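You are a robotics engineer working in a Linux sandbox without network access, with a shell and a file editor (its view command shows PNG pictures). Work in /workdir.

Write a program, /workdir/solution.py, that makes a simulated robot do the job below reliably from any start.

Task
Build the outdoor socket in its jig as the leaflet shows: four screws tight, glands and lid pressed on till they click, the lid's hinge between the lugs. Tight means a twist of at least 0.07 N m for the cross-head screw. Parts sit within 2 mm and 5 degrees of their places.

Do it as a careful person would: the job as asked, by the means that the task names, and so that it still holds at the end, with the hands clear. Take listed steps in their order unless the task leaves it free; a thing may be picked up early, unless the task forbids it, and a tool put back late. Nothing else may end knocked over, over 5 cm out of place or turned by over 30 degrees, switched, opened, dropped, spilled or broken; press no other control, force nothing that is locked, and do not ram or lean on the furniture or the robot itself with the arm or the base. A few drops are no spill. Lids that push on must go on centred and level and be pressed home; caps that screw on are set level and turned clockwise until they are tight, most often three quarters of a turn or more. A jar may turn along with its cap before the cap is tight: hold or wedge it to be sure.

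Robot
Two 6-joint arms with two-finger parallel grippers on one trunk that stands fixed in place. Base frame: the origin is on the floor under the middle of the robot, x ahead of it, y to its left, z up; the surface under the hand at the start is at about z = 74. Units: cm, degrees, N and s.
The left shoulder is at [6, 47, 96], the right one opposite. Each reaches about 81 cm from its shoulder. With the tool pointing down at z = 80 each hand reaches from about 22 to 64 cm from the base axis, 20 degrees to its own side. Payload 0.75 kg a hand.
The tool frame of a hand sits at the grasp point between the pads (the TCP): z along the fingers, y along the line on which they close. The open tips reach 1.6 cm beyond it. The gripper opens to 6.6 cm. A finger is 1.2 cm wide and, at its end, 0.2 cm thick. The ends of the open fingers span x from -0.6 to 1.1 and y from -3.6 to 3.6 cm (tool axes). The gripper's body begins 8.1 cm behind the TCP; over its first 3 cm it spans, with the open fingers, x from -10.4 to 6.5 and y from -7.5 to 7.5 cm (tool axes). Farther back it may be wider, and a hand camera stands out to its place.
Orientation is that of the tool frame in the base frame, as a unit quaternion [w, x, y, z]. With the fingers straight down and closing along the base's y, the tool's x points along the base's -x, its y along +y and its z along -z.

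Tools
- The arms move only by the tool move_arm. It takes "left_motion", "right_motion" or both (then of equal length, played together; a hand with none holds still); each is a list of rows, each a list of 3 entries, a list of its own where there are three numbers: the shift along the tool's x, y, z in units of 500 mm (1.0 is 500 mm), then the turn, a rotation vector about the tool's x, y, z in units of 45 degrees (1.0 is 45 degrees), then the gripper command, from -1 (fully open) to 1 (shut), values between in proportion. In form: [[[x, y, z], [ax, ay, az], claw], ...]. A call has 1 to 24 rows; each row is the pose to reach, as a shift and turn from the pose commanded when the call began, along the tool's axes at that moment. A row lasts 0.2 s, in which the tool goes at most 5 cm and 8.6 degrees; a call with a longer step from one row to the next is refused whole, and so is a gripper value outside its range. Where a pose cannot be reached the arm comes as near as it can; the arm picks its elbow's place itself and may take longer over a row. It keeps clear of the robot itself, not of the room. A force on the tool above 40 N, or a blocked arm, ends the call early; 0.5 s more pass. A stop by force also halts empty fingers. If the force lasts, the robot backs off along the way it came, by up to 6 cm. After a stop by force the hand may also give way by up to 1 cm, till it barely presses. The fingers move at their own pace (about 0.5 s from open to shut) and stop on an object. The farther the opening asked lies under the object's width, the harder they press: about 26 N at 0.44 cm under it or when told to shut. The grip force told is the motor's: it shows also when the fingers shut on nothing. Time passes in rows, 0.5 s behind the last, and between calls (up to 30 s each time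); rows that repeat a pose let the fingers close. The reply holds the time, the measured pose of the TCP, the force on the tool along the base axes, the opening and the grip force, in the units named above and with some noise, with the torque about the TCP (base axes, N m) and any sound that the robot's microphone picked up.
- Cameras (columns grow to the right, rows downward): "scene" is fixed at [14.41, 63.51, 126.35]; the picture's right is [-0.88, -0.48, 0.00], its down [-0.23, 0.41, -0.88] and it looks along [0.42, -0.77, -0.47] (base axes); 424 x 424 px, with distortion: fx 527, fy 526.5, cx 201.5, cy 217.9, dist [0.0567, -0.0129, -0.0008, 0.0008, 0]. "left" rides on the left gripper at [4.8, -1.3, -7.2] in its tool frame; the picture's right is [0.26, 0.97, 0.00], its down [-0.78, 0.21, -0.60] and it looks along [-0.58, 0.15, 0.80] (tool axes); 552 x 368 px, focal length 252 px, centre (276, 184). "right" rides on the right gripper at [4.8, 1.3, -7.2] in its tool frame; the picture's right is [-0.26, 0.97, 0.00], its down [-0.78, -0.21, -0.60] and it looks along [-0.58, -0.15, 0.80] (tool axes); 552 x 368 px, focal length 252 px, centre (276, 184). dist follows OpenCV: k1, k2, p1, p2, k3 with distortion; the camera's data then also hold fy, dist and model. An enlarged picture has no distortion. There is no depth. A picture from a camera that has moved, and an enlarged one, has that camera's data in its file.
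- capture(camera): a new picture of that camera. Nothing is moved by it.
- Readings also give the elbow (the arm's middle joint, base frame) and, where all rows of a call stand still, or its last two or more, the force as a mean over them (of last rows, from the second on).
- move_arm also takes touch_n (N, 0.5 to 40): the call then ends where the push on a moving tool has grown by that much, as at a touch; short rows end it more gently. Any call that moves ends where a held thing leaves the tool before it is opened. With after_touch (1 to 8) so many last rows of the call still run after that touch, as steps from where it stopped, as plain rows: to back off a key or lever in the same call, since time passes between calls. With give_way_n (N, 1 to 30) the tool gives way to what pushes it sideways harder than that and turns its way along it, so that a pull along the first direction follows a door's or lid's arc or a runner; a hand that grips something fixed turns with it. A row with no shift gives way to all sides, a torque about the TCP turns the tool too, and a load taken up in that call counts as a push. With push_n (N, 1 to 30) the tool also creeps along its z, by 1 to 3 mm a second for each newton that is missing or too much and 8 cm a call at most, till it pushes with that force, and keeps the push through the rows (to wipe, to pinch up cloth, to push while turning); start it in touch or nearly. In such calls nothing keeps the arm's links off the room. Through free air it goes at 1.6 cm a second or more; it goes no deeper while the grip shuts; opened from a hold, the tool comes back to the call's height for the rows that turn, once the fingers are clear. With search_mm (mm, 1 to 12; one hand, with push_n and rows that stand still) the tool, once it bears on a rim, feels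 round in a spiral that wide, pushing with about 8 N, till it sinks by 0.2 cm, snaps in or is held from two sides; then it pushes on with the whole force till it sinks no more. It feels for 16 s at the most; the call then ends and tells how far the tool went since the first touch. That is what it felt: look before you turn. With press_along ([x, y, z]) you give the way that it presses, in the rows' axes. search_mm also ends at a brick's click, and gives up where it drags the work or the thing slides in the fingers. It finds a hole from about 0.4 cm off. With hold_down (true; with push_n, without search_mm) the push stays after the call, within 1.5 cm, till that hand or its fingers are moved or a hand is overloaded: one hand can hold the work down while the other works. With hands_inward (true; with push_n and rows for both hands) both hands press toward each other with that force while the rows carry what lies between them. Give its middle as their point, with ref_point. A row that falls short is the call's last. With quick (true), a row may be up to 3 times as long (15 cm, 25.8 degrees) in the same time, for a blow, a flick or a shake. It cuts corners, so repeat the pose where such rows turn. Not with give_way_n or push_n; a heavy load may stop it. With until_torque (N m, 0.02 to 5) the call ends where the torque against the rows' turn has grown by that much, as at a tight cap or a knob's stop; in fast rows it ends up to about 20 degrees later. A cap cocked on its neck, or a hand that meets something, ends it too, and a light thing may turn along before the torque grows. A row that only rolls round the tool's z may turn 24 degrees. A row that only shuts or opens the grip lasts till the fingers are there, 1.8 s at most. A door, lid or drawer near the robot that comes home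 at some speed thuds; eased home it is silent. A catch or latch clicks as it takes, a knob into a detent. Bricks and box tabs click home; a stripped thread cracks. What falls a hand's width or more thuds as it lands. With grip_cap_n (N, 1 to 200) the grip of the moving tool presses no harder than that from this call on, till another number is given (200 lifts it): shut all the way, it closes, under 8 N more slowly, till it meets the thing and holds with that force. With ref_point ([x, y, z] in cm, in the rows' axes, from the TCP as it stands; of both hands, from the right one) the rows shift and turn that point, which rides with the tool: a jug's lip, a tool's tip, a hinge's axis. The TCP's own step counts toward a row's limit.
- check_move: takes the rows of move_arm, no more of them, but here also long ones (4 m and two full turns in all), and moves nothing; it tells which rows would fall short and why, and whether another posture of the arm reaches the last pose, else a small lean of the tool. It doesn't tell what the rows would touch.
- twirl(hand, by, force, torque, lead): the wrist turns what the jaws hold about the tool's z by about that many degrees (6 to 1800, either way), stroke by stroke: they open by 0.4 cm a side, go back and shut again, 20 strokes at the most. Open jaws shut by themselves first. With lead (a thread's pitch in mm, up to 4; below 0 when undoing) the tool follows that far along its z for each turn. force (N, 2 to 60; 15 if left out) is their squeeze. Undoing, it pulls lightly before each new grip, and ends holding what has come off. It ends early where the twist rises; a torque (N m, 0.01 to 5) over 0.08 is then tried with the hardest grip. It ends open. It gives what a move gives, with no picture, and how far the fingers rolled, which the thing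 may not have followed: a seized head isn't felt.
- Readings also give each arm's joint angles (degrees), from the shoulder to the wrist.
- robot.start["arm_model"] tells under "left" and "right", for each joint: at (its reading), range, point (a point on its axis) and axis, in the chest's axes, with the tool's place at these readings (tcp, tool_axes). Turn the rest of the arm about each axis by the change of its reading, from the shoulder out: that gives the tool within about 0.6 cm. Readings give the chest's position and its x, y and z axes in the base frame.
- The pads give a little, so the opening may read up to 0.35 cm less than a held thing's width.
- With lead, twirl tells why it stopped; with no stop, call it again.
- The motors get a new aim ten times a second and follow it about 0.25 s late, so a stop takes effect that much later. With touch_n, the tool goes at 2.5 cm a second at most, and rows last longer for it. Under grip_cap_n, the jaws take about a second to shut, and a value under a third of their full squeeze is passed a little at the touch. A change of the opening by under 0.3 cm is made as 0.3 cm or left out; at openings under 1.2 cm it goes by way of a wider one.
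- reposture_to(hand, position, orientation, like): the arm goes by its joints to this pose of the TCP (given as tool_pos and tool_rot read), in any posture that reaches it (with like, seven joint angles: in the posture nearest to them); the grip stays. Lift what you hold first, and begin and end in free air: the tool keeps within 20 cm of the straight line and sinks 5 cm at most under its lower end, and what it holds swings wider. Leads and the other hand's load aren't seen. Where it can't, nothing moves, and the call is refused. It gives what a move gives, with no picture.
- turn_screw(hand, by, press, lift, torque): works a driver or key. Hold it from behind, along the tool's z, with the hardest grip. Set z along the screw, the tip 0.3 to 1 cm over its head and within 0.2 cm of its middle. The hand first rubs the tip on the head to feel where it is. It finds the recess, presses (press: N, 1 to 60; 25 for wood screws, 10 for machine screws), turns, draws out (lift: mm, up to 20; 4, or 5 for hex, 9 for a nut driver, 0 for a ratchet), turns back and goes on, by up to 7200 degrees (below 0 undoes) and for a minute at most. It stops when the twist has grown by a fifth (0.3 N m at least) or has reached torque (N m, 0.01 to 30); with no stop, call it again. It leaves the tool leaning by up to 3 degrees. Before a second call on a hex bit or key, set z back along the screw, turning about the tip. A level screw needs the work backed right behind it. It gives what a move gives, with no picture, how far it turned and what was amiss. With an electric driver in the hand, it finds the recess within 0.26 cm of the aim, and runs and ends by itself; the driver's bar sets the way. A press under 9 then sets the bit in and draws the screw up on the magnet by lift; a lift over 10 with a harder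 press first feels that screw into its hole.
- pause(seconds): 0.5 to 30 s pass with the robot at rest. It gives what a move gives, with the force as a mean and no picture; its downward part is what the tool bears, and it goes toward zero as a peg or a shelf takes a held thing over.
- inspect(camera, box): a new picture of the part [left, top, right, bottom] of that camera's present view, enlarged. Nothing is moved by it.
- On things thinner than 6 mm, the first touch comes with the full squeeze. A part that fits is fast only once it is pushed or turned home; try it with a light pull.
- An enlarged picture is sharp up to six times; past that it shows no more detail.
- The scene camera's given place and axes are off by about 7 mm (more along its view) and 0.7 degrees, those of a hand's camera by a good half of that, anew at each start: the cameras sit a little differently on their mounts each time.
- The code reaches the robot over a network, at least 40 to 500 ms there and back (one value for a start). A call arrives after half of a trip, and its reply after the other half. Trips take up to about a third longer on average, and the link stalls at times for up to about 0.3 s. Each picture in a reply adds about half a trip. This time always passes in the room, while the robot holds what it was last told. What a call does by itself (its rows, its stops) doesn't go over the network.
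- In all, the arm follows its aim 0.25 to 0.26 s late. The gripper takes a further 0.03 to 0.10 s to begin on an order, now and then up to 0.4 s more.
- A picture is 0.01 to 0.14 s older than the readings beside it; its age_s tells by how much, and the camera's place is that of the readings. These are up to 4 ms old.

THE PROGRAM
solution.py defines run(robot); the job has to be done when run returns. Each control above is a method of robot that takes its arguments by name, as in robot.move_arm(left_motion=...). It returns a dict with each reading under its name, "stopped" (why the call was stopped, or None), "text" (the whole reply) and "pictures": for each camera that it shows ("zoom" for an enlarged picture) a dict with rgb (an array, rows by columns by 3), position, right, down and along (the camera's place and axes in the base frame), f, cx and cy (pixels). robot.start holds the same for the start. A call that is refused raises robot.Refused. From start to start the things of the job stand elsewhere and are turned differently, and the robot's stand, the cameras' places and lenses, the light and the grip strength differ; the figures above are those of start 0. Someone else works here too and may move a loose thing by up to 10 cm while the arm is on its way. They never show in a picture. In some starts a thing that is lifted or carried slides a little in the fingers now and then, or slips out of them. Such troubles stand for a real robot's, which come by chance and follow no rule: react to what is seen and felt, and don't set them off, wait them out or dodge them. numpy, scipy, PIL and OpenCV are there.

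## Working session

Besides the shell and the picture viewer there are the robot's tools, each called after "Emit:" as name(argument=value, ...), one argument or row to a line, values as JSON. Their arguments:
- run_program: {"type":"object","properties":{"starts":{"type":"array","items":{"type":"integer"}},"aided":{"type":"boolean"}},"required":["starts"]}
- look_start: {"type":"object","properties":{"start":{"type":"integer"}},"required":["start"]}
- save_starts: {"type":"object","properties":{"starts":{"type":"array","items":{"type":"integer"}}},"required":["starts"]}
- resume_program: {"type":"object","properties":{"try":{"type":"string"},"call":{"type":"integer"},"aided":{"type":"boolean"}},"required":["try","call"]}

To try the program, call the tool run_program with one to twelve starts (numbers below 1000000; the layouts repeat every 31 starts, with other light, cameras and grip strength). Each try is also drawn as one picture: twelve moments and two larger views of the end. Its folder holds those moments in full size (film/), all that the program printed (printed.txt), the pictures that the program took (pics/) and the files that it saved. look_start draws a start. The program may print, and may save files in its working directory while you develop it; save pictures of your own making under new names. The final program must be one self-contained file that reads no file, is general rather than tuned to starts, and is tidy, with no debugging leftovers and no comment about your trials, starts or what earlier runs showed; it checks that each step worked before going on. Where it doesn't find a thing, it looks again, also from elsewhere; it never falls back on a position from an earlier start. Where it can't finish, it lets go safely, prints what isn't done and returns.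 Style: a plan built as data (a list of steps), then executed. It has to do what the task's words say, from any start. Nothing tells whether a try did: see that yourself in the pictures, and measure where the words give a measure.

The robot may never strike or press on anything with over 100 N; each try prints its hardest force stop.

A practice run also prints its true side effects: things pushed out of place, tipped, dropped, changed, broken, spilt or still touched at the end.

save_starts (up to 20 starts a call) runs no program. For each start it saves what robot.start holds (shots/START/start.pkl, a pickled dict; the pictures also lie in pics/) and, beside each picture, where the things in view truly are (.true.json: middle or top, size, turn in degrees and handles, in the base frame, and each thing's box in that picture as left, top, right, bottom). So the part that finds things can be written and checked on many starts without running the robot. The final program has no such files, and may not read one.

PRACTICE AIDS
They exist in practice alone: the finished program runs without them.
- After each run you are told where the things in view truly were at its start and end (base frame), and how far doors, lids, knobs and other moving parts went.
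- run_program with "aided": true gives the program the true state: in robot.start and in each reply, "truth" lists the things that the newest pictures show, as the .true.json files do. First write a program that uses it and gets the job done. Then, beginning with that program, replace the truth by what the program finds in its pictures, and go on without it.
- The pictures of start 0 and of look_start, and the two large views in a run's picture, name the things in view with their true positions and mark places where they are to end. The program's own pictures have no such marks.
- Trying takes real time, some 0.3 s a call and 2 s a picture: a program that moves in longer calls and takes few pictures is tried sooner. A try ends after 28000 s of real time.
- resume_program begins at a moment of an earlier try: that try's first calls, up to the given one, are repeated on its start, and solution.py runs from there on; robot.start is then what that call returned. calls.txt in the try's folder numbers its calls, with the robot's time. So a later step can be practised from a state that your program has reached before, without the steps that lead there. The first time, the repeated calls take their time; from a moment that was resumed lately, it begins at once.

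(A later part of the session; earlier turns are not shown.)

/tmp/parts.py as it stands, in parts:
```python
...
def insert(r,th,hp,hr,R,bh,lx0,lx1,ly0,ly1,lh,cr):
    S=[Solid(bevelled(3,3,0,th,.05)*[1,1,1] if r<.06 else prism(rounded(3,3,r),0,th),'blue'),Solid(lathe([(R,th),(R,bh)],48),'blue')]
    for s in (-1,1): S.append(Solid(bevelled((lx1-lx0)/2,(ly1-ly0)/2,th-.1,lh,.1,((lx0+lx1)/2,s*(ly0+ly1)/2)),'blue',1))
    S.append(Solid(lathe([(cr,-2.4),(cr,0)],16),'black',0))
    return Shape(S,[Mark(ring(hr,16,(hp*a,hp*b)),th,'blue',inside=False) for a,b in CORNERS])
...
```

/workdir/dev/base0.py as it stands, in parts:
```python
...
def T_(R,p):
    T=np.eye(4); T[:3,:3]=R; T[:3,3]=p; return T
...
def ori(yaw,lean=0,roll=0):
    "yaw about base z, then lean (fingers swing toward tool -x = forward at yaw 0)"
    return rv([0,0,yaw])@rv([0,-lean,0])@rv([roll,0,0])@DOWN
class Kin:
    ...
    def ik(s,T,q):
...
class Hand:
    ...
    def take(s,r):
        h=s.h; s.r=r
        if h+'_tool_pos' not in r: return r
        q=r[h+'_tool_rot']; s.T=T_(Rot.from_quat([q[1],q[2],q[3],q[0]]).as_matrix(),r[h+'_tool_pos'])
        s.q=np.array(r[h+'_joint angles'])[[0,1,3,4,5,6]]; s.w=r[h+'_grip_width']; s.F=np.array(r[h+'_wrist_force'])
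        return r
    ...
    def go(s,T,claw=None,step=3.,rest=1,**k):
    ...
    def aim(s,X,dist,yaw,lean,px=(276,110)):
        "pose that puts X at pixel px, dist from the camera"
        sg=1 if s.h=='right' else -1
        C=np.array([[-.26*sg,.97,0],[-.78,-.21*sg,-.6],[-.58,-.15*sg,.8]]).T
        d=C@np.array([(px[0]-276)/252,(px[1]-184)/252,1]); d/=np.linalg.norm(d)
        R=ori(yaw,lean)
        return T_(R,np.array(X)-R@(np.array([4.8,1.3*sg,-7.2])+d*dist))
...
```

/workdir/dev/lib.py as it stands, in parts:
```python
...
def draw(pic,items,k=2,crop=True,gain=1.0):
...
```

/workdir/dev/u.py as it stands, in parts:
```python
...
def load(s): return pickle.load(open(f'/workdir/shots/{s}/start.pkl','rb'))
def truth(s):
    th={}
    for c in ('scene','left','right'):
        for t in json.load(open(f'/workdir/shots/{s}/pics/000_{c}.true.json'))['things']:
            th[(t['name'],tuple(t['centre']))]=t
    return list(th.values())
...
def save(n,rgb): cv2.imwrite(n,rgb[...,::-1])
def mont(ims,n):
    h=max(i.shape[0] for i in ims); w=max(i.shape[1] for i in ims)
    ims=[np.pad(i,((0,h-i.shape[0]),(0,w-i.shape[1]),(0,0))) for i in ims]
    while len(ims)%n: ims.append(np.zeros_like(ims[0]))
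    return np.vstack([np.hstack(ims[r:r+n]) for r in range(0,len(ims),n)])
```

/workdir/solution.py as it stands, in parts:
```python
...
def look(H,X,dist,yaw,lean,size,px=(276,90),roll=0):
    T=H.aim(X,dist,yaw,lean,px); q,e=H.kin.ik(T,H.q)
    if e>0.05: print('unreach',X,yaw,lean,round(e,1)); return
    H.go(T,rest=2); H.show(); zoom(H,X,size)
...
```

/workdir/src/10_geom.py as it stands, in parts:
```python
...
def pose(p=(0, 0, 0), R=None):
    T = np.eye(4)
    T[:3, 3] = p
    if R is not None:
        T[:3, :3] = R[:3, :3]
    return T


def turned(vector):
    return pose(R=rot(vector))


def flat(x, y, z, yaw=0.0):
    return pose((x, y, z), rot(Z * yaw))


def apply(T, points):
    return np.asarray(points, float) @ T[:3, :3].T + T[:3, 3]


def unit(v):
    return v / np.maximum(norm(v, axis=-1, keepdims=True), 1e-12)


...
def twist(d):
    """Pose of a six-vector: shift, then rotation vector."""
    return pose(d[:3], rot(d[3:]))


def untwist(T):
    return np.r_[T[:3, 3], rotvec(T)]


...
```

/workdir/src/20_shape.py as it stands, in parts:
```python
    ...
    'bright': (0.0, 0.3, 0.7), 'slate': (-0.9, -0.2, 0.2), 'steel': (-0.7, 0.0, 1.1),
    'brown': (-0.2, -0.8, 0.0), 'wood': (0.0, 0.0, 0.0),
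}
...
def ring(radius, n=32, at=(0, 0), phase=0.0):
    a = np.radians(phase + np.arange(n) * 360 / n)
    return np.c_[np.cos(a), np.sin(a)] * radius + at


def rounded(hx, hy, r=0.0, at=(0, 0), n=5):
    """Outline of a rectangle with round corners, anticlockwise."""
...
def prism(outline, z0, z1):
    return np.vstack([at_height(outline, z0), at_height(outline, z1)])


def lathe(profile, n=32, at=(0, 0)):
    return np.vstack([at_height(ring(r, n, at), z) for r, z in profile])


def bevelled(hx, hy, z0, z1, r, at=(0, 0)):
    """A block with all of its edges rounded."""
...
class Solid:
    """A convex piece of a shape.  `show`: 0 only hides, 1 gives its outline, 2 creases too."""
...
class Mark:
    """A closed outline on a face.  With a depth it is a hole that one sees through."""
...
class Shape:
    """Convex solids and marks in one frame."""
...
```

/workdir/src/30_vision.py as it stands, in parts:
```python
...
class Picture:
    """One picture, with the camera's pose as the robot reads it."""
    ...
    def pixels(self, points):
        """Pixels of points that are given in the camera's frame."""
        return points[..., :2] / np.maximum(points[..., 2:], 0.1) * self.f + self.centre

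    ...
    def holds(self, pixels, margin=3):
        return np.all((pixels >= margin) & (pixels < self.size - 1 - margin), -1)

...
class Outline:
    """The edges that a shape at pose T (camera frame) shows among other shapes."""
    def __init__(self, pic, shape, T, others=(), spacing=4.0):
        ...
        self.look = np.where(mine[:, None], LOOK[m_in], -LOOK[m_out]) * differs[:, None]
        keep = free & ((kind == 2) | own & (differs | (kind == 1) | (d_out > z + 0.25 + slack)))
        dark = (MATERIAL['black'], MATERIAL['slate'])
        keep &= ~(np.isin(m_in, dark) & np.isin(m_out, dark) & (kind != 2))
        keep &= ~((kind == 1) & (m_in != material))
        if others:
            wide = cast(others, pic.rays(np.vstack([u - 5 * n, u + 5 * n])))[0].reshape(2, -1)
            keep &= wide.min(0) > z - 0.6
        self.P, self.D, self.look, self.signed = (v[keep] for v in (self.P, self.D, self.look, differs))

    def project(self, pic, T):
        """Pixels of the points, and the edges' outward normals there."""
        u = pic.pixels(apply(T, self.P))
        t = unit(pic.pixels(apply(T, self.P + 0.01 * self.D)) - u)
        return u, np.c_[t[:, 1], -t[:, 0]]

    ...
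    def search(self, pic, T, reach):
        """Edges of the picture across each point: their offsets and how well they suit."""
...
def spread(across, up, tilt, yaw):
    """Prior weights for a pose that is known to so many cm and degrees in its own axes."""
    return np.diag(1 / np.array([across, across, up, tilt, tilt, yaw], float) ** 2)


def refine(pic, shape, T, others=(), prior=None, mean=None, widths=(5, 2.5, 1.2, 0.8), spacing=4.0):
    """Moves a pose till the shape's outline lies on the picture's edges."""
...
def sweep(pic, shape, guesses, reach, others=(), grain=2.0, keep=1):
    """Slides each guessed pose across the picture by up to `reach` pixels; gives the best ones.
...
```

View /tmp/a.png

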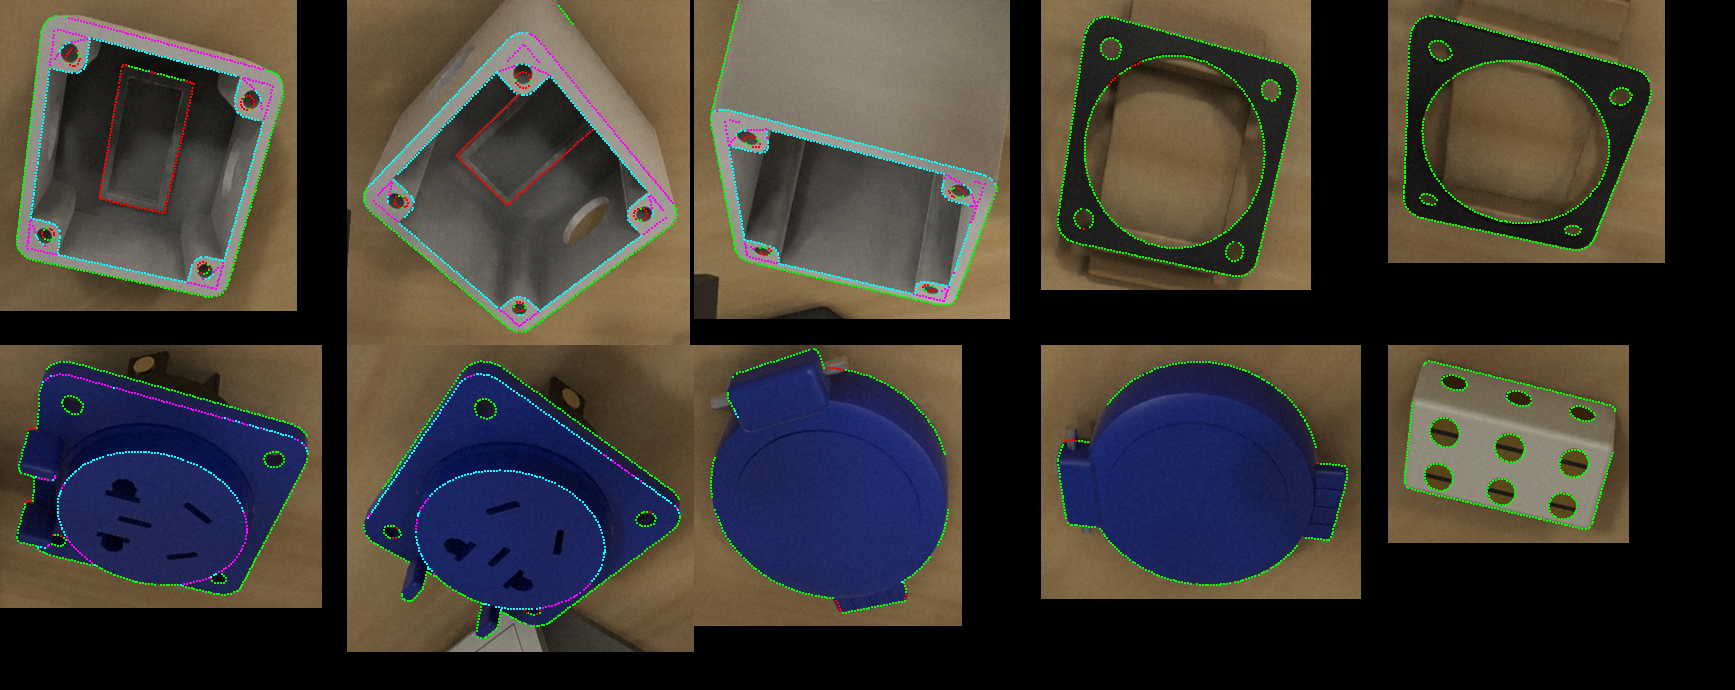

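```bash
cd /workdir; export OMP_NUM_THREADS=1 OPENBLAS_NUM_THREADS=1; cat > /tmp/fing.py <<'E'
import sys; sys.path.insert(0,'/workdir/dev')
from lib import *
import lib
W=[6.6]
def fingers(a0,b0,t0,a1,b1,t1,oa1,ob1,g,g1,a2=-2.9,b2=3.3,tip=1.6,w=None):
    w=W[0] if w is None else w; S=[]
    for s in (-1,1):
        y=w/2+g
        pts=[(x,s*(y+d),tip) for x in (a0,b0) for d in (0,t0)]+[(x,s*(y+g1),-2.5) for x in (a1,b1)]+[(x,s*(y+t1),-2.5) for x in (oa1,ob1)]
        S.append(Solid(pts,'black',1))
        S.append(Solid([(x,s*(y+d),z) for x,z in ((a1-.05,-2.3),(b1+.05,-2.3),(a2,-7),(b2,-4.5),(b2,-6.5)) for d in (-.03,t1+.05 if z>-3 else 2.4)],'black',0))
    return Shape(S)
par=dict(a0=-.1,b0=.4,t0=.15,a1=-1.5,b1=1.9,t1=1.7,oa1=-1.5,ob1=1.9,g=0,g1=0)
LOG=pickle.load(open('/workdir/runs/007_start15/log.pkl','rb'))
ims=[]
for e in LOG[-8:-4]+LOG[-3:]:
    pic=Picture(e['pic']); ext='other' in e
    T=inv(pic.T)@(e['other'] if ext else e['T']); w=e['w'] if not ext else (6.61 if e is not LOG[-1] else 1.65)
    sh=fingers(**par,w=w)
    if ext: T=sweep(pic,sh,[T],80,grain=3)[0].T
    print(w,untwist(inv(T)))
    g=refine(pic,sh,T,widths=(15,10,8,5,3,2),prior=spread(.4,.4,.4,.4) if not ext else None); print(g.score,untwist(inv(T)@g.T))
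    ims.append(draw(pic,[(sh,g.T)],1,False,1.5))
save('/tmp/a.png',mont(ims,3))
E
python3 /tmp/fing.py 2>&1 | tail -32
```

```text
6.61 [  4.714   1.255  -7.179 -25.681 -33.401 100.698]
0.5422005068317491 [-0.267 -0.001 -0.011 -0.45  -0.564 -0.058]
4.29 [  4.742   1.279  -7.157 -25.646 -33.411 100.767]
0.4780628288985803 [ 0.011  0.236 -0.585 -0.201  0.426 -0.273]
2.0 [  4.722   1.295  -7.18  -25.633 -33.449 100.692]
0.4689790503479093 [ 0.02   0.156 -0.523 -0.611 -0.257  0.34 ]
0.0 [  4.715   1.269  -7.166 -25.656 -33.331 100.778]
0.0 [ 0.  0. -0. -0.  0. -0.]
6.61 [   1.763   27.809   -8.083    2.3   -115.121  118.195]
0.5824046815740194 [-0.702 -0.367 -0.714  0.03  -5.445 -1.268]
6.61 [-27.811   1.918  -8.321 -76.37   70.456 -83.147]
1.0 [ 0.185  0.039  0.056  0.029  7.318 -2.208]
1.65 [-27.794   1.722  -8.278 -76.698  70.57  -82.764]
0.9915400841744513 [ 0.675 -0.063  0.148 -0.352 10.748 -2.311]
```

View /tmp/a.png

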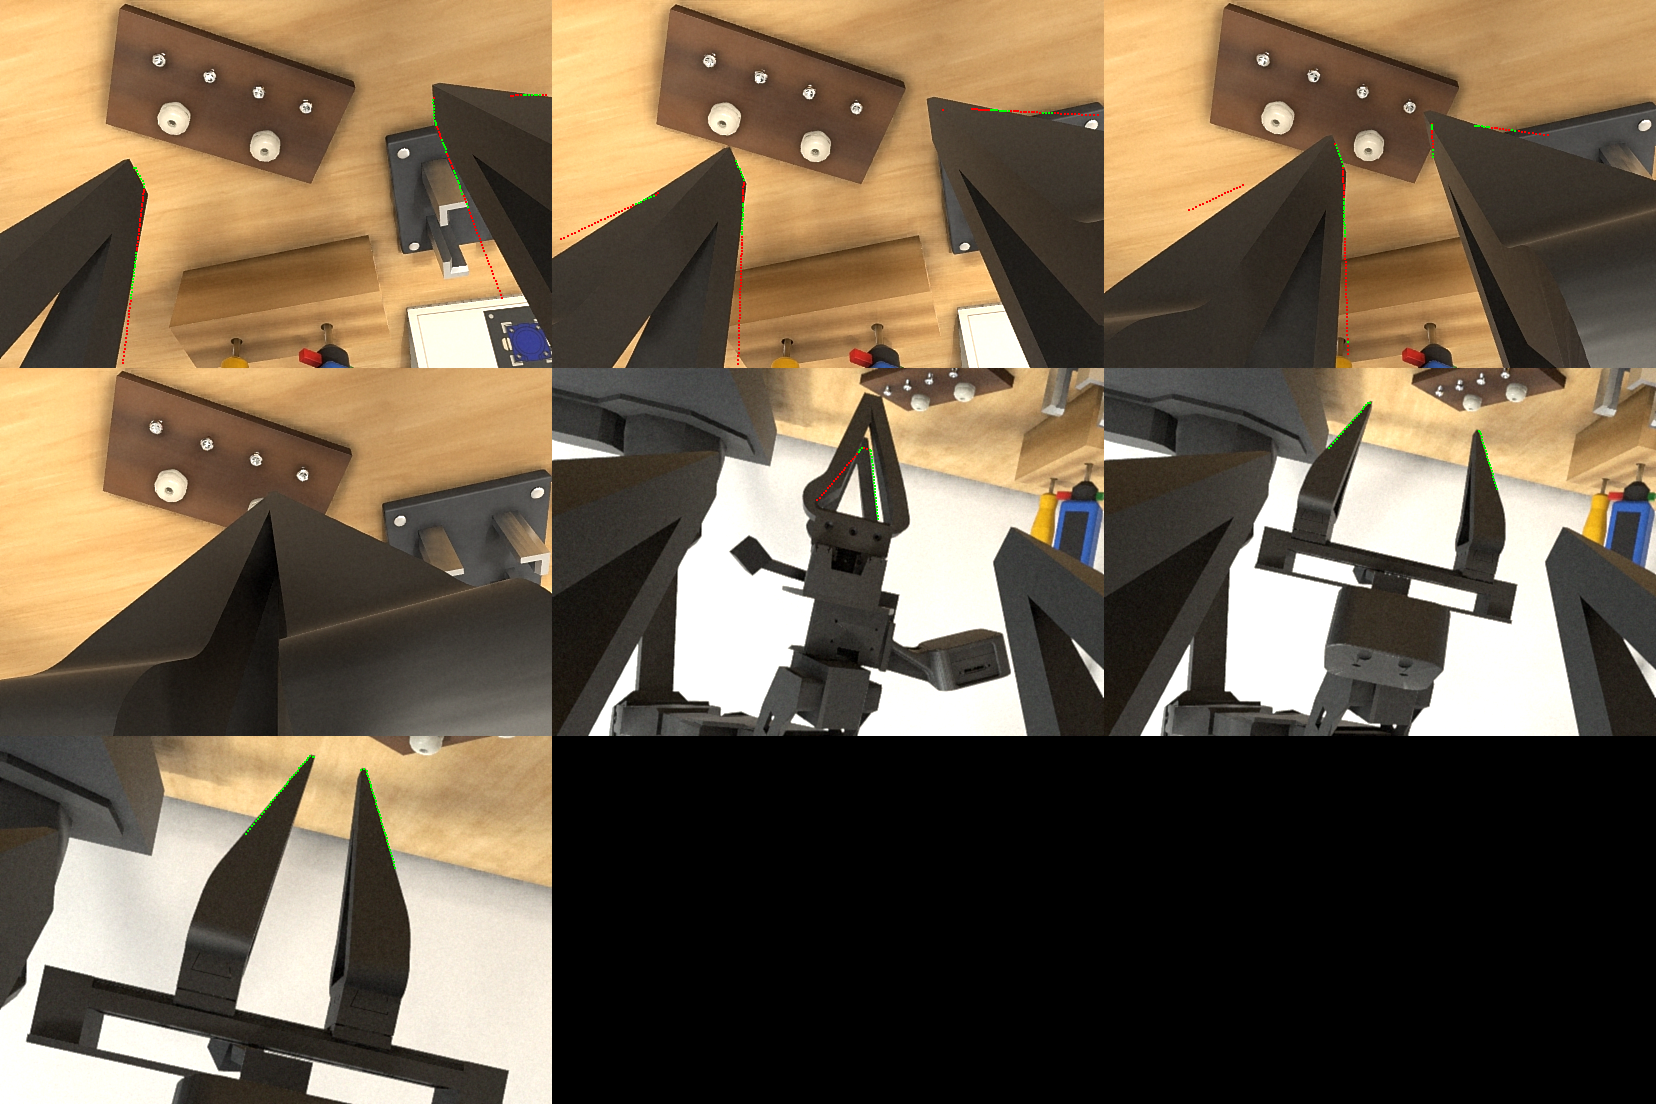

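```bash
cd /workdir; export OMP_NUM_THREADS=1 OPENBLAS_NUM_THREADS=1; cat >> dev/lib.py <<'E'
def rectify(pic,T,o,a,b,ra,rb,ppc=40,gain=1.,grid=1.):
    "plane o+a*s+b*t in the frame T (camera frame); s to the right, t upward"
    s=np.arange(ra[0],ra[1],1/ppc); t=np.arange(rb[1],rb[0],-1/ppc); S,Tt=np.meshgrid(s,t)
    u=pic.pixels(apply(T,np.array(o)+S[...,None]*np.array(a)+Tt[...,None]*np.array(b))).astype(np.float32)
    im=np.clip(cv2.remap(pic.rgb,u[...,0],u[...,1],cv2.INTER_CUBIC)*float(gain),0,255).astype(np.uint8)
    for x in np.arange(np.ceil(ra[0]/grid)*grid,ra[1],grid):
        i=int(round((x-ra[0])*ppc)); im[::4,min(i,im.shape[1]-1)]=(255,0,0) if abs(x)<1e-6 else (0,255,0); cv2.putText(im,f'{x:g}',(i+1,10),0,.35,(255,255,0))
    for y in np.arange(np.ceil(rb[0]/grid)*grid,rb[1],grid):
        j=int(round((rb[1]-y)*ppc)); im[min(j,im.shape[0]-1),::4]=(255,0,0) if abs(y)<1e-6 else (0,255,0); cv2.putText(im,f'{y:g}',(0,j-1),0,.35,(255,255,0))
    return im
E
cat > /tmp/t.py <<'E'
import sys; sys.path.insert(0,'/workdir/dev')
from lib import *
LOG=pickle.load(open('/workdir/runs/007_start15/log.pkl','rb'))
ims=[]
e=LOG[-3]; pic=Picture(e['pic']); T=inv(pic.T)@e['other']
print(inv(T)[:3,3])
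ims.append(rectify(pic,T,(0,3.8,0),X,Z,(-12,8),(-16,4),30,2))
ims.append(rectify(pic,T,(0,0,0),X,Z,(-14,8),(-18,2),30,2))
e=LOG[-1]; pic=Picture(e['pic']); T=inv(pic.T)@e['other']
ims.append(rectify(pic,T,(-1,0,0),Y,Z,(-9,9),(-12,4),36,2))
save('/tmp/a.png',mont(ims,3))
E
python3 /tmp/t.py 2>&1 | tail -32
```

```text
[ 1.763 27.809 -8.083]
```

View /tmp/a.png

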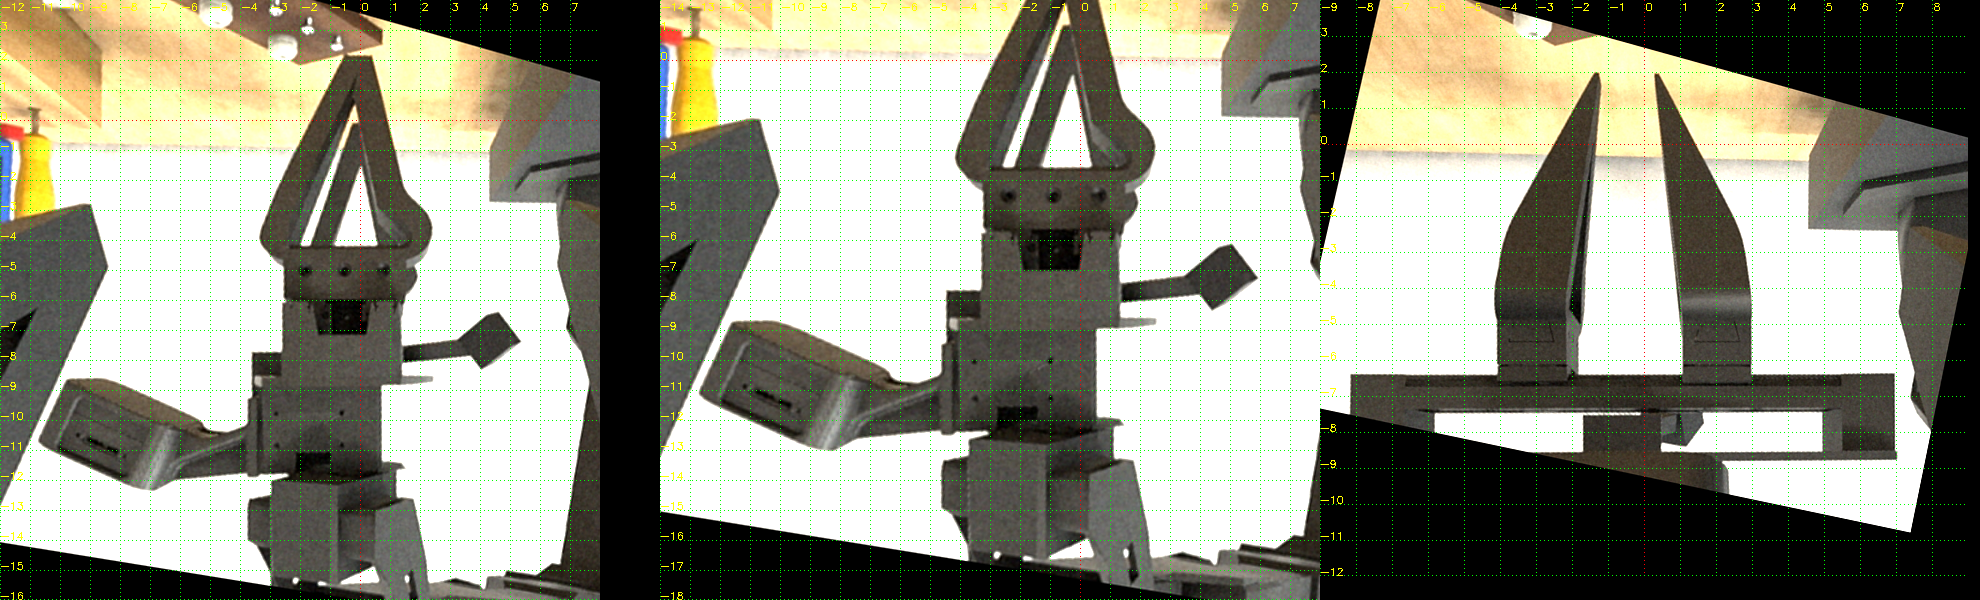

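```bash
cd /workdir; export OMP_NUM_THREADS=1 OPENBLAS_NUM_THREADS=1; cat > /tmp/fing.py <<'E'
import sys; sys.path.insert(0,'/workdir/dev')
from lib import *
from scipy.optimize import least_squares
def lines(p,w):
    a0,b0,t0,sa,sb,so,si,g,tip=p; L=[]
    for s in (-1,1):
        y=w/2+g
        A=np.array([a0,s*y,tip]);B=np.array([b0,s*y,tip]);C=np.array([b0,s*(y+t0),tip])
        L+=[(A+0.1*np.array([-sa,s*si,-1]),A+4*np.array([-sa,s*si,-1]),np.array([-1,-s,0])),(A*.85+B*.15,A*.15+B*.85,np.array([0,-s,1])),(C+.1*np.array([sb,s*so,-1]),C+3*np.array([sb,s*so,-1]),np.array([1,s,0]))]
    return L
def measure(pic,T,p,w,reach):
    out=[]
    for k,(a,b,o) in enumerate(lines(p,w)):
        ua,ub=pic.pixels(apply(T,np.array([a,b]))); n=int(norm(ua-ub)/2)+2
        O=Outline.__new__(Outline); O.P=a+(b-a)*np.linspace(0,1,n)[:,None]; O.D=np.tile(unit(b-a),(n,1)); O.look=np.tile(LOOK[MATERIAL['black']],(n,1)); O.signed=np.ones(n,bool)
        u,nn=O.project(pic,T)
        if (pic.pixels(apply(T,O.P+.01*o))-u)[0]@nn[0]<0: O.D*=-1
        u,nn,off,wt=O.search(pic,T,reach); wt=wt*np.exp(-.5*(off/reach)**2); j=wt.argmax(1); i=np.arange(n); ok=(wt[i,j]>.55)&pic.holds(u)
        out.append((u+nn*off[i,j][:,None])[ok])
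    return out
def resid(pic,T,p,w,pts):
    r=[]
    for (a,b,o),q in zip(lines(p,w),pts):
        ua,ub=pic.pixels(apply(T,np.array([a,b]))); t=unit(ub-ua); r.append((q-ua)@np.array([t[1],-t[0]]))
    return np.concatenate(r)
def pose_of(r,h):
    q=r[h+'_tool_rot']; return pose(r[h+'_tool_pos'],Rotation.from_quat([q[1],q[2],q[3],q[0]]).as_matrix())
G=[]
LOG=pickle.load(open('/workdir/runs/007_start15/log.pkl','rb'))
G.append([(Picture(e['pic']),e['w'],e['T']) for e in LOG[-8:-5]])
for s in range(31):
    d=load(s)
    for h in ('left','right'): G.append([(Picture(d['pictures'][h]),d[h+'_grip_width'],pose_of(d,h))])
N=[inv(g[0][0].T)@g[0][2] for g in G]
print('nominal',np.mean([untwist(inv(n)) for n in N[1::2]],0),np.mean([untwist(inv(n)) for n in N[2::2]],0))
p=np.array([0,.9,.15,.48,.27,.53,.1,0,1.6]); p0=p.copy(); D=np.zeros((len(G),6))
for it,reach in enumerate((14,10,6,4,3,2,2)):
    M=[[measure(pic,n@twist(d),p,w,int(reach*pic.f/252)) for pic,w,_ in g] for g,n,d in zip(G,N,D)]
    for sub in range(4):
        H=np.diag(1/np.array([1,1,.1,.1,.1,.1,.05,.1,.3])**2); b=-H@(p-p0); keep=[]; rms=[]
        for g,n,d,m in zip(G,N,D,M):
            f=lambda p,d: np.concatenate([resid(pic,n@twist(d),p,w,q) for (pic,w,_),q in zip(g,m)])
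            r=f(p,d); Jp=np.array([(f(p+1e-4*e,d)-r)/1e-4 for e in np.eye(9)]).T; Jd=np.array([(f(p,d+1e-4*e)-r)/1e-4 for e in np.eye(6)]).T
            W=1/(1+(r/(reach/4))**2); P6=spread(.3,.3,.3,.3); A=inv((Jd.T*W)@Jd+P6); B=(Jd.T*W)@Jp; c=-(Jd.T*W)@r-P6@d
            H+=(Jp.T*W)@Jp-B.T@A@B; b+=-(Jp.T*W)@r-B.T@A@c; keep.append((A,B,c)); rms.append(np.median(abs(r)))
        dp=np.linalg.solve(H,b); p=p+dp
        for d,(A,B,c) in zip(D,keep): d+=A@(c-B@dp)
    print(p,np.median(rms),rms[0])
print(D.mean(0),D.std(0)); print(D[[0,32,31]]); print(np.round(rms,2))
E
python3 /tmp/fing.py 2>&1 | tail -32
```

```text
nominal [  4.826  -1.272  -7.161 -31.117 -24.004  72.39 ] [  4.828   1.27   -7.134 -25.692 -33.392 100.796]
[-0.111  0.558  1.265  0.344  0.284  0.226  0.088 -0.015  1.713] 0.6196432101477103 2.0384856171646306
[-0.173  0.625  0.894  0.35   0.201  0.468  0.097  0.015  1.792] 0.22561548143370636 0.8334339470422846
[-0.133  0.764  0.503  0.356  0.198  0.457  0.1   -0.003  1.731] 0.13685677417269754 0.34995196169937703
[-0.127  0.843  0.245  0.353  0.206  0.43   0.098 -0.004  1.708] 0.09074506830220391 0.1677650644613758
[-0.124  0.847  0.235  0.355  0.206  0.429  0.099 -0.006  1.69 ] 0.07699358688188863 0.14207203520308453
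[-0.116  0.856  0.231  0.358  0.206  0.43   0.1   -0.007  1.663] 0.06910235115981164 0.12536111241944997
[-0.114  0.857  0.228  0.36   0.205  0.432  0.101 -0.008  1.656] 0.06663732794199118 0.11870189771912774
[ 0.    -0.006  0.001  0.064 -0.     0.036] [0.266 0.2   0.571 0.179 0.169 0.395]
[[-0.479  0.031 -0.106  0.282 -0.278 -0.229]
 [-0.438 -0.004 -0.077  0.121 -0.164 -0.189]
 [-0.033 -0.137  0.606  0.224 -0.105  0.121]]
[0.12 0.13 0.08 0.07 0.04 0.05 0.06 0.13 0.1  0.1  0.11 0.07 0.08 0.05 0.17 0.05 0.05 0.06 0.06 0.07 0.15 0.06 0.05 0.05 0.07 0.09 0.18 0.07 0.07 0.08 0.05 0.06 0.04 0.05 0.05 0.11 0.04 0.07 0.04
 0.1  0.04 0.07 0.1  0.08 0.06 0.06 0.06 0.08 0.11 0.07 0.14 0.05 0.07 0.08 0.05 0.08 0.08 0.07 0.18 0.08 0.11 0.05 0.07]
```

```bash
cd /workdir; export OMP_NUM_THREADS=1 OPENBLAS_NUM_THREADS=1
cat > src/40_parts.py <<'E'

# ---------------------------------------------------------------- the things

HOLE = 2.29          # the screw holes lie this far off both axes
BOX_HEIGHT = 5.0
GLAND_HEIGHT = 2.5   # of the gland holes' middle in the box
PLATE = 76.0         # height of the jig's plate


def make_jig():
    inner, outer, leg, top = 3.04, 3.79, 1.89, 5.53
    solids = [Solid(bevelled(6.1, 6.1, TABLE - PLATE, 0, 0.15), 'slate', 1)]
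    section = [(inner, 0), (outer, 0), (outer, top), (inner + 0.25, top), (inner, top - 0.6)]
    for sx, sy in CORNERS:
        bolt = lathe([(0.455, 0), (0.37, 0.09), (0.14, 0.15)], 16, (sx * 5.08, sy * 5.08))
        wall = np.array([(a, b, z) for a, z in section for b in (leg, a)])
        solids += [Solid(bolt, 'bright', 1), Solid(wall * (sx, sy, 1), 'steel'),
                   Solid(wall[:, [1, 0, 2]] * (sx, sy, 1), 'steel')]
    return Shape(solids)


def make_box():
    inner, outline = 2.705, rounded(3, 3, 0.55)
    solids, marks, mouth = [Solid(prism(outline, 0, 0.3), 'white', 1)], [], []
    wall = np.vstack([outline[outline[:, 0] >= np.abs(outline[:, 1]) - 1e-6], [(inner, inner), (inner, -inner)]])
    arc = ring(0.44, 16, (HOLE, HOLE))[12:7:-1]
    boss = np.vstack([[(inner, HOLE - 0.44)], arc, [(HOLE - 0.44, inner)]])
    for k in range(4):
        F = turned(Z * 90 * k)
        solids.append(Solid(apply(F, prism(wall, 0, BOX_HEIGHT)), 'white', 1))
        solids.append(Solid(apply(F, prism(np.vstack([boss, [(inner, inner)]]), 0, BOX_HEIGHT)), 'white', 0))
        marks.append(Mark(ring(0.2, 16, (HOLE, HOLE)), BOX_HEIGHT, 'hole', F))
        mouth.append(boss @ F[:2, :2].T)
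    marks.append(Mark(np.vstack(mouth), BOX_HEIGHT, 'hole'))
    for side in (-1, 1):
        F = pose(Z * GLAND_HEIGHT, rot(X * 90 * side))
        marks += [Mark(ring(0.95, 24), 3, 'plain', F), Mark(ring(0.95, 24), -inner, 'plain', F)]
    return Shape(solids, marks)


def make_strip():
    marks = [Mark(ring(0.25, 16, (1.11 * i, 0.41 * j)), 1.4, 'hole') for i in (-1, 0, 1) for j in (-1, 1)]
    marks += [Mark(ring(0.22, 16, (1.11 * i, 0)), 0.8, 'hole', pose(Z * 0.56, rot(X * 90 * j)))
              for i in (-1, 0, 1) for j in (-1, 1)]
    return Shape([Solid(bevelled(1.7, 0.8, 0, 1.4, 0.12), 'white', 1)], marks)


def make_gasket():
    holes = [ring(2.6, 48)] + [ring(0.287, 16, (HOLE * sx, HOLE * sy)) for sx, sy in CORNERS]
    return Shape([Solid(prism(rounded(3, 3, 0.59), 0, 0.2), 'black', 1)],
                 [Mark(h, 0.2, 'black', depth=0.2, inside=False) for h in holes])


def make_insert():
    """Its origin lies on the underside of the flange."""
    solids = [Solid(prism(rounded(3, 3, 0.6), 0, 0.4), 'blue'), Solid(lathe([(2.31, 0.4), (2.31, 1.11)], 48), 'blue'),
              Solid(lathe([(2.0, -2.9), (2.0, 0)], 12), 'black', 0)]
    solids += [Solid(bevelled(0.4, 0.16, 0.3, 1.5, 0.1, (2.8, 1.2 * s)), 'blue', 1) for s in (-1, 1)]
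    return Shape(solids, [Mark(ring(0.227, 16, (HOLE * sx, HOLE * sy)), 0.4, 'blue', inside=False) for sx, sy in CORNERS])


def make_lid():
    return Shape([Solid(lathe([(2.65, 0), (2.65, 0.8), (2.605, 0.905), (2.5, 0.95)], 48), 'blue', 1),
                  Solid(bevelled(0.42, 0.91, 0.37, 1.15, 0.12, (2.72, 0)), 'blue', 1),
                  Solid(bevelled(0.6, 0.87, 0.3, 0.74, 0.05, (-2.58, 0)), 'blue', 1)])


def make_fingers(opening):
    """The fingers in the tool's frame.  Only their straight front part gives an outline."""
    solids = []
    for s in (-1, 1):
        def section(back):
            return [(x, s * (opening / 2 + y), 1.6 - back) for x in (-0.11 - 0.36 * back, 0.86 + 0.205 * back)
                    for y in (0.1 * back, 0.23 + 0.432 * back)]
        root = [(x, s * (opening / 2 + y), z) for x, z in ((-2.7, -4.3), (2.9, -3.7), (2.9, -4.8), (2.1, -6.8), (-2.1, -6.8))
                for y in (0.6, 2.7)]
        solids += [Solid(section(0) + section(3.6), 'black', 1), Solid(section(3.5) + root, 'black', 0)]
    return Shape(solids)


JIG, BOX, STRIP, GASKET, INSERT, LID = make_jig(), make_box(), make_strip(), make_gasket(), make_insert(), make_lid()

E
python3 - <<'E'
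s=open('/workdir/src/20_shape.py').read()
s=s.replace("'wood': (0.0, 0.0, 0.0),","'wood': (0.0, 0.0, 0.0), 'plain': (0.0, 0.0, 0.0),")
open('/workdir/src/20_shape.py','w').write(s)
s=open('/workdir/src/30_vision.py').read()
s=s.replace("""        self.P, self.D, self.look, self.signed = (v[keep] for v in (self.P, self.D, self.look, differs))""","""        self.P, self.D, self.look = self.P[keep], self.D[keep], self.look[keep]
        self.signed = self.look.any(1)""")
open('/workdir/src/30_vision.py','w').write(s)
E
cat > /tmp/t.py <<'E'
import sys; sys.path.insert(0,'/workdir/dev')
from lib import *
A={'cross-head screw':[], 'large cable gland':[]}; B=[]
for s in range(31):
    t=truth(s); st=[x for x in t if x['name']=='screw stand'][0]; T=inv(flat(*st['centre'],st['yaw']))
    for x in t:
        if x['name'] in A: A[x['name']].append(apply(T,x['centre']))
    e=[x for x in t if x['name']=='electric cross screwdriver'][0]; T=inv(flat(*e['centre'],e['yaw']))
    for x in t:
        if x['name'] in('tool block','cross screwdriver'): B.append((x['name'],apply(T,x['centre'])))
for k,v in A.items():
    v=np.array(v); print(k)
    for c in np.unique(np.round(v[:,0]/1.8)): m=np.round(v[:,0]/1.8)==c; print(v[m].mean(0),v[m].std(0))
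for n in ('tool block','cross screwdriver'): v=np.array([b for a,b in B if a==n]); print(n,v.mean(0),v.std(0))
E
python3 /tmp/t.py
cat > dev/e1.py <<'E'
LOG=[]
def shot(H,X,size,tag):
    sg=1 if H.h=='right' else -1
    C=np.array([[-.26*sg,.97,0],[-.78,-.21*sg,-.6],[-.58,-.15*sg,.8]])
    d=C@(H.T[:3,:3].T@(np.array(X)-H.T[:3,3])-[4.8,1.3*sg,-7.2]); u=276+252*d[0]/d[2]; v=184+252*d[1]/d[2]
    hh=min(183,size/d[2]*126); ww=hh*1.5
    u=np.clip(u,ww,552-ww); v=np.clip(v,hh,368-hh)
    r=H.robot.inspect(camera=H.h,box=[int(u-ww),int(v-hh),int(u+ww),int(v+hh)])
    LOG.append(dict(tag=tag,h=H.h,T=H.T.copy(),cmd=H.cmd.copy(),q=H.q.copy(),w=H.w,F=H.F,X=X,pic=r['pictures']['zoom']))
    return Picture(r['pictures']['zoom'])
def run(robot):
    L=Hand(robot,'left'); R=Hand(robot,'right')
    L.go(T_(ori(0,0),[30,25,102]))
    R.go(T_(ori(30,0),[40,-18,104]))
    pic=shot(R,[52,-10,77],45,'first')
    f=sweep(pic,JIG,[inv(pic.T)@flat(x,y,76) for x in (50,55) for y in (-5,-10,-15)],50,grain=2)[0]
    g=refine(pic,JIG,f.T); J=(pic.T@g.T)[:3,3]; print(f.score,g.score,untwist(pic.T@g.T)); J[2]=78
    for yaw,lean,dist in [(0,25,24),(0,40,20),(45,10,24),(45,35,24),(90,25,22),(90,45,20),(0,28,17)]:
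        T=R.aim(J,dist,yaw,lean,(276,100)); q,e=R.kin.ik(T,R.q)
        if e>.05: continue
        R.go(T,rest=2); shot(R,J,17,'big')
    base=R.cmd.copy()
    for ax in range(3):
        for d in (.2,.4,.6,.8,.6,.4,.2,0,-.2,-.4,-.6,-.4,-.2,0):
            T=base.copy(); T[ax,3]+=d; R.go(T,rest=1)
            if d in(.8,0,-.6): shot(R,J,14,'small')
            else: LOG.append(dict(tag='small',h='right',T=R.T.copy(),cmd=R.cmd.copy(),q=R.q.copy(),F=R.F))
    for i in range(3):
        R.take(robot.pause(seconds=4)); LOG.append(dict(tag='pause',h='right',T=R.T.copy(),cmd=R.cmd.copy(),q=R.q.copy(),F=R.F))
    R.go(T_(ori(0,0),[30,-25,102]))
    for yaw,lean,dist in [(-45,30,26),(-45,50,22),(-20,45,26),(-70,45,24)]:
        T=L.aim(J,dist,yaw,lean,(276,100)); q,e=L.kin.ik(T,L.q)
        if e>.05: continue
        L.go(T,rest=2); shot(L,J,17,'big')
    pickle.dump((robot.start,J,LOG),open('log.pkl','wb'))
E
cat src/[1-4]*.py dev/base0.py dev/e1.py > solution.py; python3 -c "import solution"
```

```text
cross-head screw
[-5.51  -2.182  0.6  ] [0.037 0.043 0.   ]
[-1.906 -2.195  0.6  ] [0.038 0.041 0.   ]
[ 1.7   -2.189  0.6  ] [0.037 0.035 0.   ]
[ 5.302 -2.199  0.6  ] [0.04  0.053 0.   ]
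large cable gland
[-3.683  2.015  0.9  ] [0.043 0.04  0.   ]
[3.518 1.993 0.9  ] [0.047 0.045 0.   ]
tool block [  4.222   0.12  -12.4  ] [0.031 0.05  0.   ]
cross screwdriver [ 8.344  0.108 -5.8  ] [0.042 0.061 0.   ]
```

Emit:
run_program(
  starts=[0,1,28],
)

```text
start 0: the program ran to its end; ended at 92 s after 83 calls; force stops 0; side effects: none; picture: runs/008_start0/film.png
truly, at the start (base frame, cm): large socket box middle [32.4, -10.4, 76.5], turned 174.0 degrees; terminal strip middle [47.1, 7.4, 74.7], turned 89.0 degrees; large gasket middle [38.7, 15.2, 75.4], turned -66.0 degrees; large socket insert middle [61.3, -7.1, 76.2], turned -1.0 degrees; large cable gland middle [45.4, -25.1, 75.5], turned 67.0 degrees; large cable gland middle [42.5, -31.7, 75.5], turned 67.0 degrees; cross-head screw middle [42.2, -21.8, 75.2], turned 67.0 degrees; cross-head screw middle [40.8, -25.1, 75.2], turned 67.0 degrees; cross-head screw middle [39.4, -28.4, 75.2], turned 67.0 degrees; cross-head screw middle [37.9, -31.7, 75.2], turned 67.0 degrees; large socket lid middle [54.3, 13.6, 74.6], turned -57.0 degrees; gasket rest middle [38.7, 15.2, 74.6], turned -66.0 degrees; electric cross screwdriver middle [60.5, -20.0, 89.9], turned -97.0 degrees; cross screwdriver middle [59.6, -28.3, 84.1], turned -97.0 degrees; screw stand middle [42.1, -27.7, 74.6], turned -113.0 degrees; way bar (green end pushed in: it drives in; red: o middle [60.0, -19.9, 84.8], slid to 0.5 (shut -0.5, open 0.5)
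truly, at the end (base frame, cm): large socket box middle [32.4, -10.4, 76.5], turned 174.0 degrees; terminal strip middle [47.1, 7.4, 74.7], turned 89.0 degrees; large gasket middle [38.7, 15.2, 75.4], turned -66.0 degrees; large socket insert middle [61.3, -7.1, 76.2], turned -1.0 degrees; large cable gland middle [45.4, -25.1, 75.5], turned 67.0 degrees; large cable gland middle [42.5, -31.7, 75.5], turned 67.0 degrees; cross-head screw middle [42.2, -21.8, 75.2], turned 67.0 degrees; cross-head screw middle [40.8, -25.1, 75.2], turned 67.0 degrees; cross-head screw middle [39.4, -28.4, 75.2], turned 67.0 degrees; cross-head screw middle [37.9, -31.7, 75.2], turned 67.0 degrees; large socket lid middle [54.3, 13.6, 74.6], turned -57.0 degrees; gasket rest middle [38.7, 15.2, 74.6], turned -66.0 degrees; way bar (green end pushed in: it drives in; red: o middle [60.0, -19.9, 84.8], slid to 0.5 (shut -0.5, open 0.5); electric cross screwdriver middle [60.5, -20.0, 89.9], turned -97.0 degrees; screw stand middle [42.1, -27.7, 74.6], turned -113.0 degrees; electric cross screwdriver shaft middle [60.6, -20.0, 79.5], turned to -0.0 degrees (shut 0.0, open 360.0)
truly, parts that move: way bar (green end pushed in: it drives in; red: o slides from -5 (shut) to 5 (open) mm: 5 at the start, 5 to 5 on the way, 5 at the end; electric cross screwdriver shaft turns from 0 (shut) to 360 (open) degrees: -0 at the start, -0 to -0 on the way, -0 at the end
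0.4597392103193992 0.5559199763897916 [49.88710739 -6.47360589 75.34263835 -2.54474308  0.00514903  0.34577961]

start 1: the program ran to its end; ended at 87 s after 83 calls; force stops 0; side effects: none; picture: runs/008_start1/film.png
truly, at the start (base frame, cm): large socket box middle [36.8, 33.6, 76.5], turned 61.0 degrees; terminal strip middle [36.1, 18.6, 74.7], turned -125.0 degrees; large gasket middle [44.0, 22.9, 75.4], turned -123.0 degrees; large socket insert middle [40.9, 9.6, 76.2], turned 102.0 degrees; large cable gland middle [43.3, -19.4, 75.5], turned 63.0 degrees; large cable gland middle [40.0, -25.7, 75.5], turned 63.0 degrees; cross-head screw middle [40.4, -15.8, 75.2], turned 63.0 degrees; cross-head screw middle [38.7, -19.0, 75.2], turned 63.0 degrees; cross-head screw middle [37.1, -22.2, 75.2], turned 63.0 degrees; cross-head screw middle [35.4, -25.4, 75.2], turned 63.0 degrees; large socket lid middle [57.5, 22.8, 74.6], turned 52.0 degrees; screw stand middle [39.8, -21.7, 74.6], turned -117.0 degrees; electric cross screwdriver middle [60.3, -21.0, 89.9], turned -93.0 degrees; way bar (green end pushed in: it drives in; red: o middle [59.9, -21.0, 84.8], slid to 0.5 (shut -0.5, open 0.5); cross screwdriver middle [60.0, -29.3, 84.1], turned -93.0 degrees; electric cross screwdriver shaft middle [60.4, -21.0, 79.5], turned to -0.0 degrees (shut 0.0, open 360.0)
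truly, at the end (base frame, cm): large socket box middle [36.8, 33.6, 76.5], turned 61.0 degrees; terminal strip middle [36.1, 18.6, 74.7], turned -125.0 degrees; large gasket middle [44.0, 22.9, 75.4], turned -123.0 degrees; large socket insert middle [40.9, 9.6, 76.2], turned 102.0 degrees; large cable gland middle [43.3, -19.4, 75.5], turned 63.0 degrees; large cable gland middle [40.0, -25.7, 75.5], turned 63.0 degrees; cross-head screw middle [40.4, -15.8, 75.2], turned 63.0 degrees; cross-head screw middle [38.7, -19.0, 75.2], turned 63.0 degrees; cross-head screw middle [37.1, -22.2, 75.2], turned 63.0 degrees; cross-head screw middle [35.4, -25.4, 75.2], turned 63.0 degrees; large socket lid middle [57.5, 22.8, 74.6], turned 52.0 degrees; gasket rest middle [44.0, 22.9, 74.6], turned -123.0 degrees; screw stand middle [39.8, -21.7, 74.6], turned -117.0 degrees; way bar (green end pushed in: it drives in; red: o middle [60.1, -21.0, 84.9], slid to 0.5 (shut -0.5, open 0.5); electric cross screwdriver middle [60.7, -21.1, 89.9], turned -94.0 degrees; electric cross screwdriver shaft middle [60.4, -21.0, 79.5], turned to 0.1 degrees (shut 0.0, open 360.0)
truly, parts that move: way bar (green end pushed in: it drives in; red: o slides from -5 (shut) to 5 (open) mm: 5 at the start, 5 to 5 on the way, 5 at the end; electric cross screwdriver shaft turns from 0 (shut) to 360 (open) degrees: -0 at the start, -0 to 0.1 on the way, 0.1 at the end
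0.3420329393203289 0.5288161392586942 [51.32682621 -5.24527298 73.67779114 -1.14162737 -0.29721929  1.53481171]

start 28: the program ran to its end; ended at 95 s after 83 calls; force stops 0; side effects: none; picture: runs/008_start28/film.png
truly, at the start (base frame, cm): large socket box middle [37.1, 14.8, 76.5], turned 170.0 degrees; terminal strip middle [49.7, 19.9, 74.7], turned -126.0 degrees; large gasket middle [51.5, 31.0, 75.4], turned -114.0 degrees; large socket insert middle [62.2, 7.6, 76.2], turned 164.0 degrees; large cable gland middle [54.9, -20.3, 75.5], turned 93.0 degrees; large cable gland middle [55.3, -27.5, 75.5], turned 93.0 degrees; cross-head screw middle [50.6, -18.8, 75.2], turned 93.0 degrees; cross-head screw middle [50.8, -22.3, 75.2], turned 93.0 degrees; cross-head screw middle [51.0, -25.9, 75.2], turned 93.0 degrees; large socket lid middle [66.5, 21.1, 74.6], turned -119.0 degrees; screw stand middle [53.1, -24.1, 74.6], turned -87.0 degrees; electric cross screwdriver middle [65.9, -22.8, 89.9], turned -93.0 degrees; way bar (green end pushed in: it drives in; red: o middle [65.5, -22.8, 84.8], slid to 0.5 (shut -0.5, open 0.5); cross screwdriver middle [65.6, -31.1, 84.1], turned -93.0 degrees; electric cross screwdriver shaft middle [66.0, -22.8, 79.5], turned to -0.0 degrees (shut 0.0, open 360.0); tool block middle [65.8, -27.0, 77.5], turned -93.0 degrees
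truly, at the end (base frame, cm): large socket box middle [37.1, 14.8, 76.5], turned 170.0 degrees; terminal strip middle [49.7, 19.9, 74.7], turned -126.0 degrees; large gasket middle [51.5, 31.0, 75.4], turned -114.0 degrees; large socket insert middle [62.2, 7.6, 76.2], turned 164.0 degrees; large cable gland middle [54.9, -20.3, 75.5], turned 93.0 degrees; large cable gland middle [55.3, -27.5, 75.5], turned 93.0 degrees; cross-head screw middle [50.6, -18.8, 75.2], turned 93.0 degrees; cross-head screw middle [50.8, -22.3, 75.2], turned 93.0 degrees; cross-head screw middle [51.0, -25.9, 75.2], turned 93.0 degrees; cross-head screw middle [51.2, -29.5, 75.2], turned 93.0 degrees; large socket lid middle [66.5, 21.1, 74.6], turned -119.0 degrees; gasket rest middle [51.5, 31.0, 74.6], turned -114.0 degrees; way bar (green end pushed in: it drives in; red: o middle [65.5, -22.8, 84.8], slid to 0.5 (shut -0.5, open 0.5); outdoor socket leaflet middle [83.8, 8.0, 87.3], turned -85.0 degrees; screw stand middle [53.1, -24.1, 74.6], turned -87.0 degrees; electric cross screwdriver middle [65.9, -22.8, 89.9], turned -93.0 degrees
truly, parts that move: way bar (green end pushed in: it drives in; red: o slides from -5 (shut) to 5 (open) mm: 5 at the start, 5 to 5 on the way, 5 at the end; electric cross screwdriver shaft turns from 0 (shut) to 360 (open) degrees: -0 at the start, -0 to -0 on the way, -0 at the end
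0.5013474643019821 0.6522691638963447 [55.5042399  -5.61372142 75.24719132 -0.64053599  0.87056984 -1.91194144]
```

```bash
ls /workdir/runs
```

```text
003_start10
004_start15
005_start15
006_start15
007_start15
008_start0
008_start1
008_start28
```

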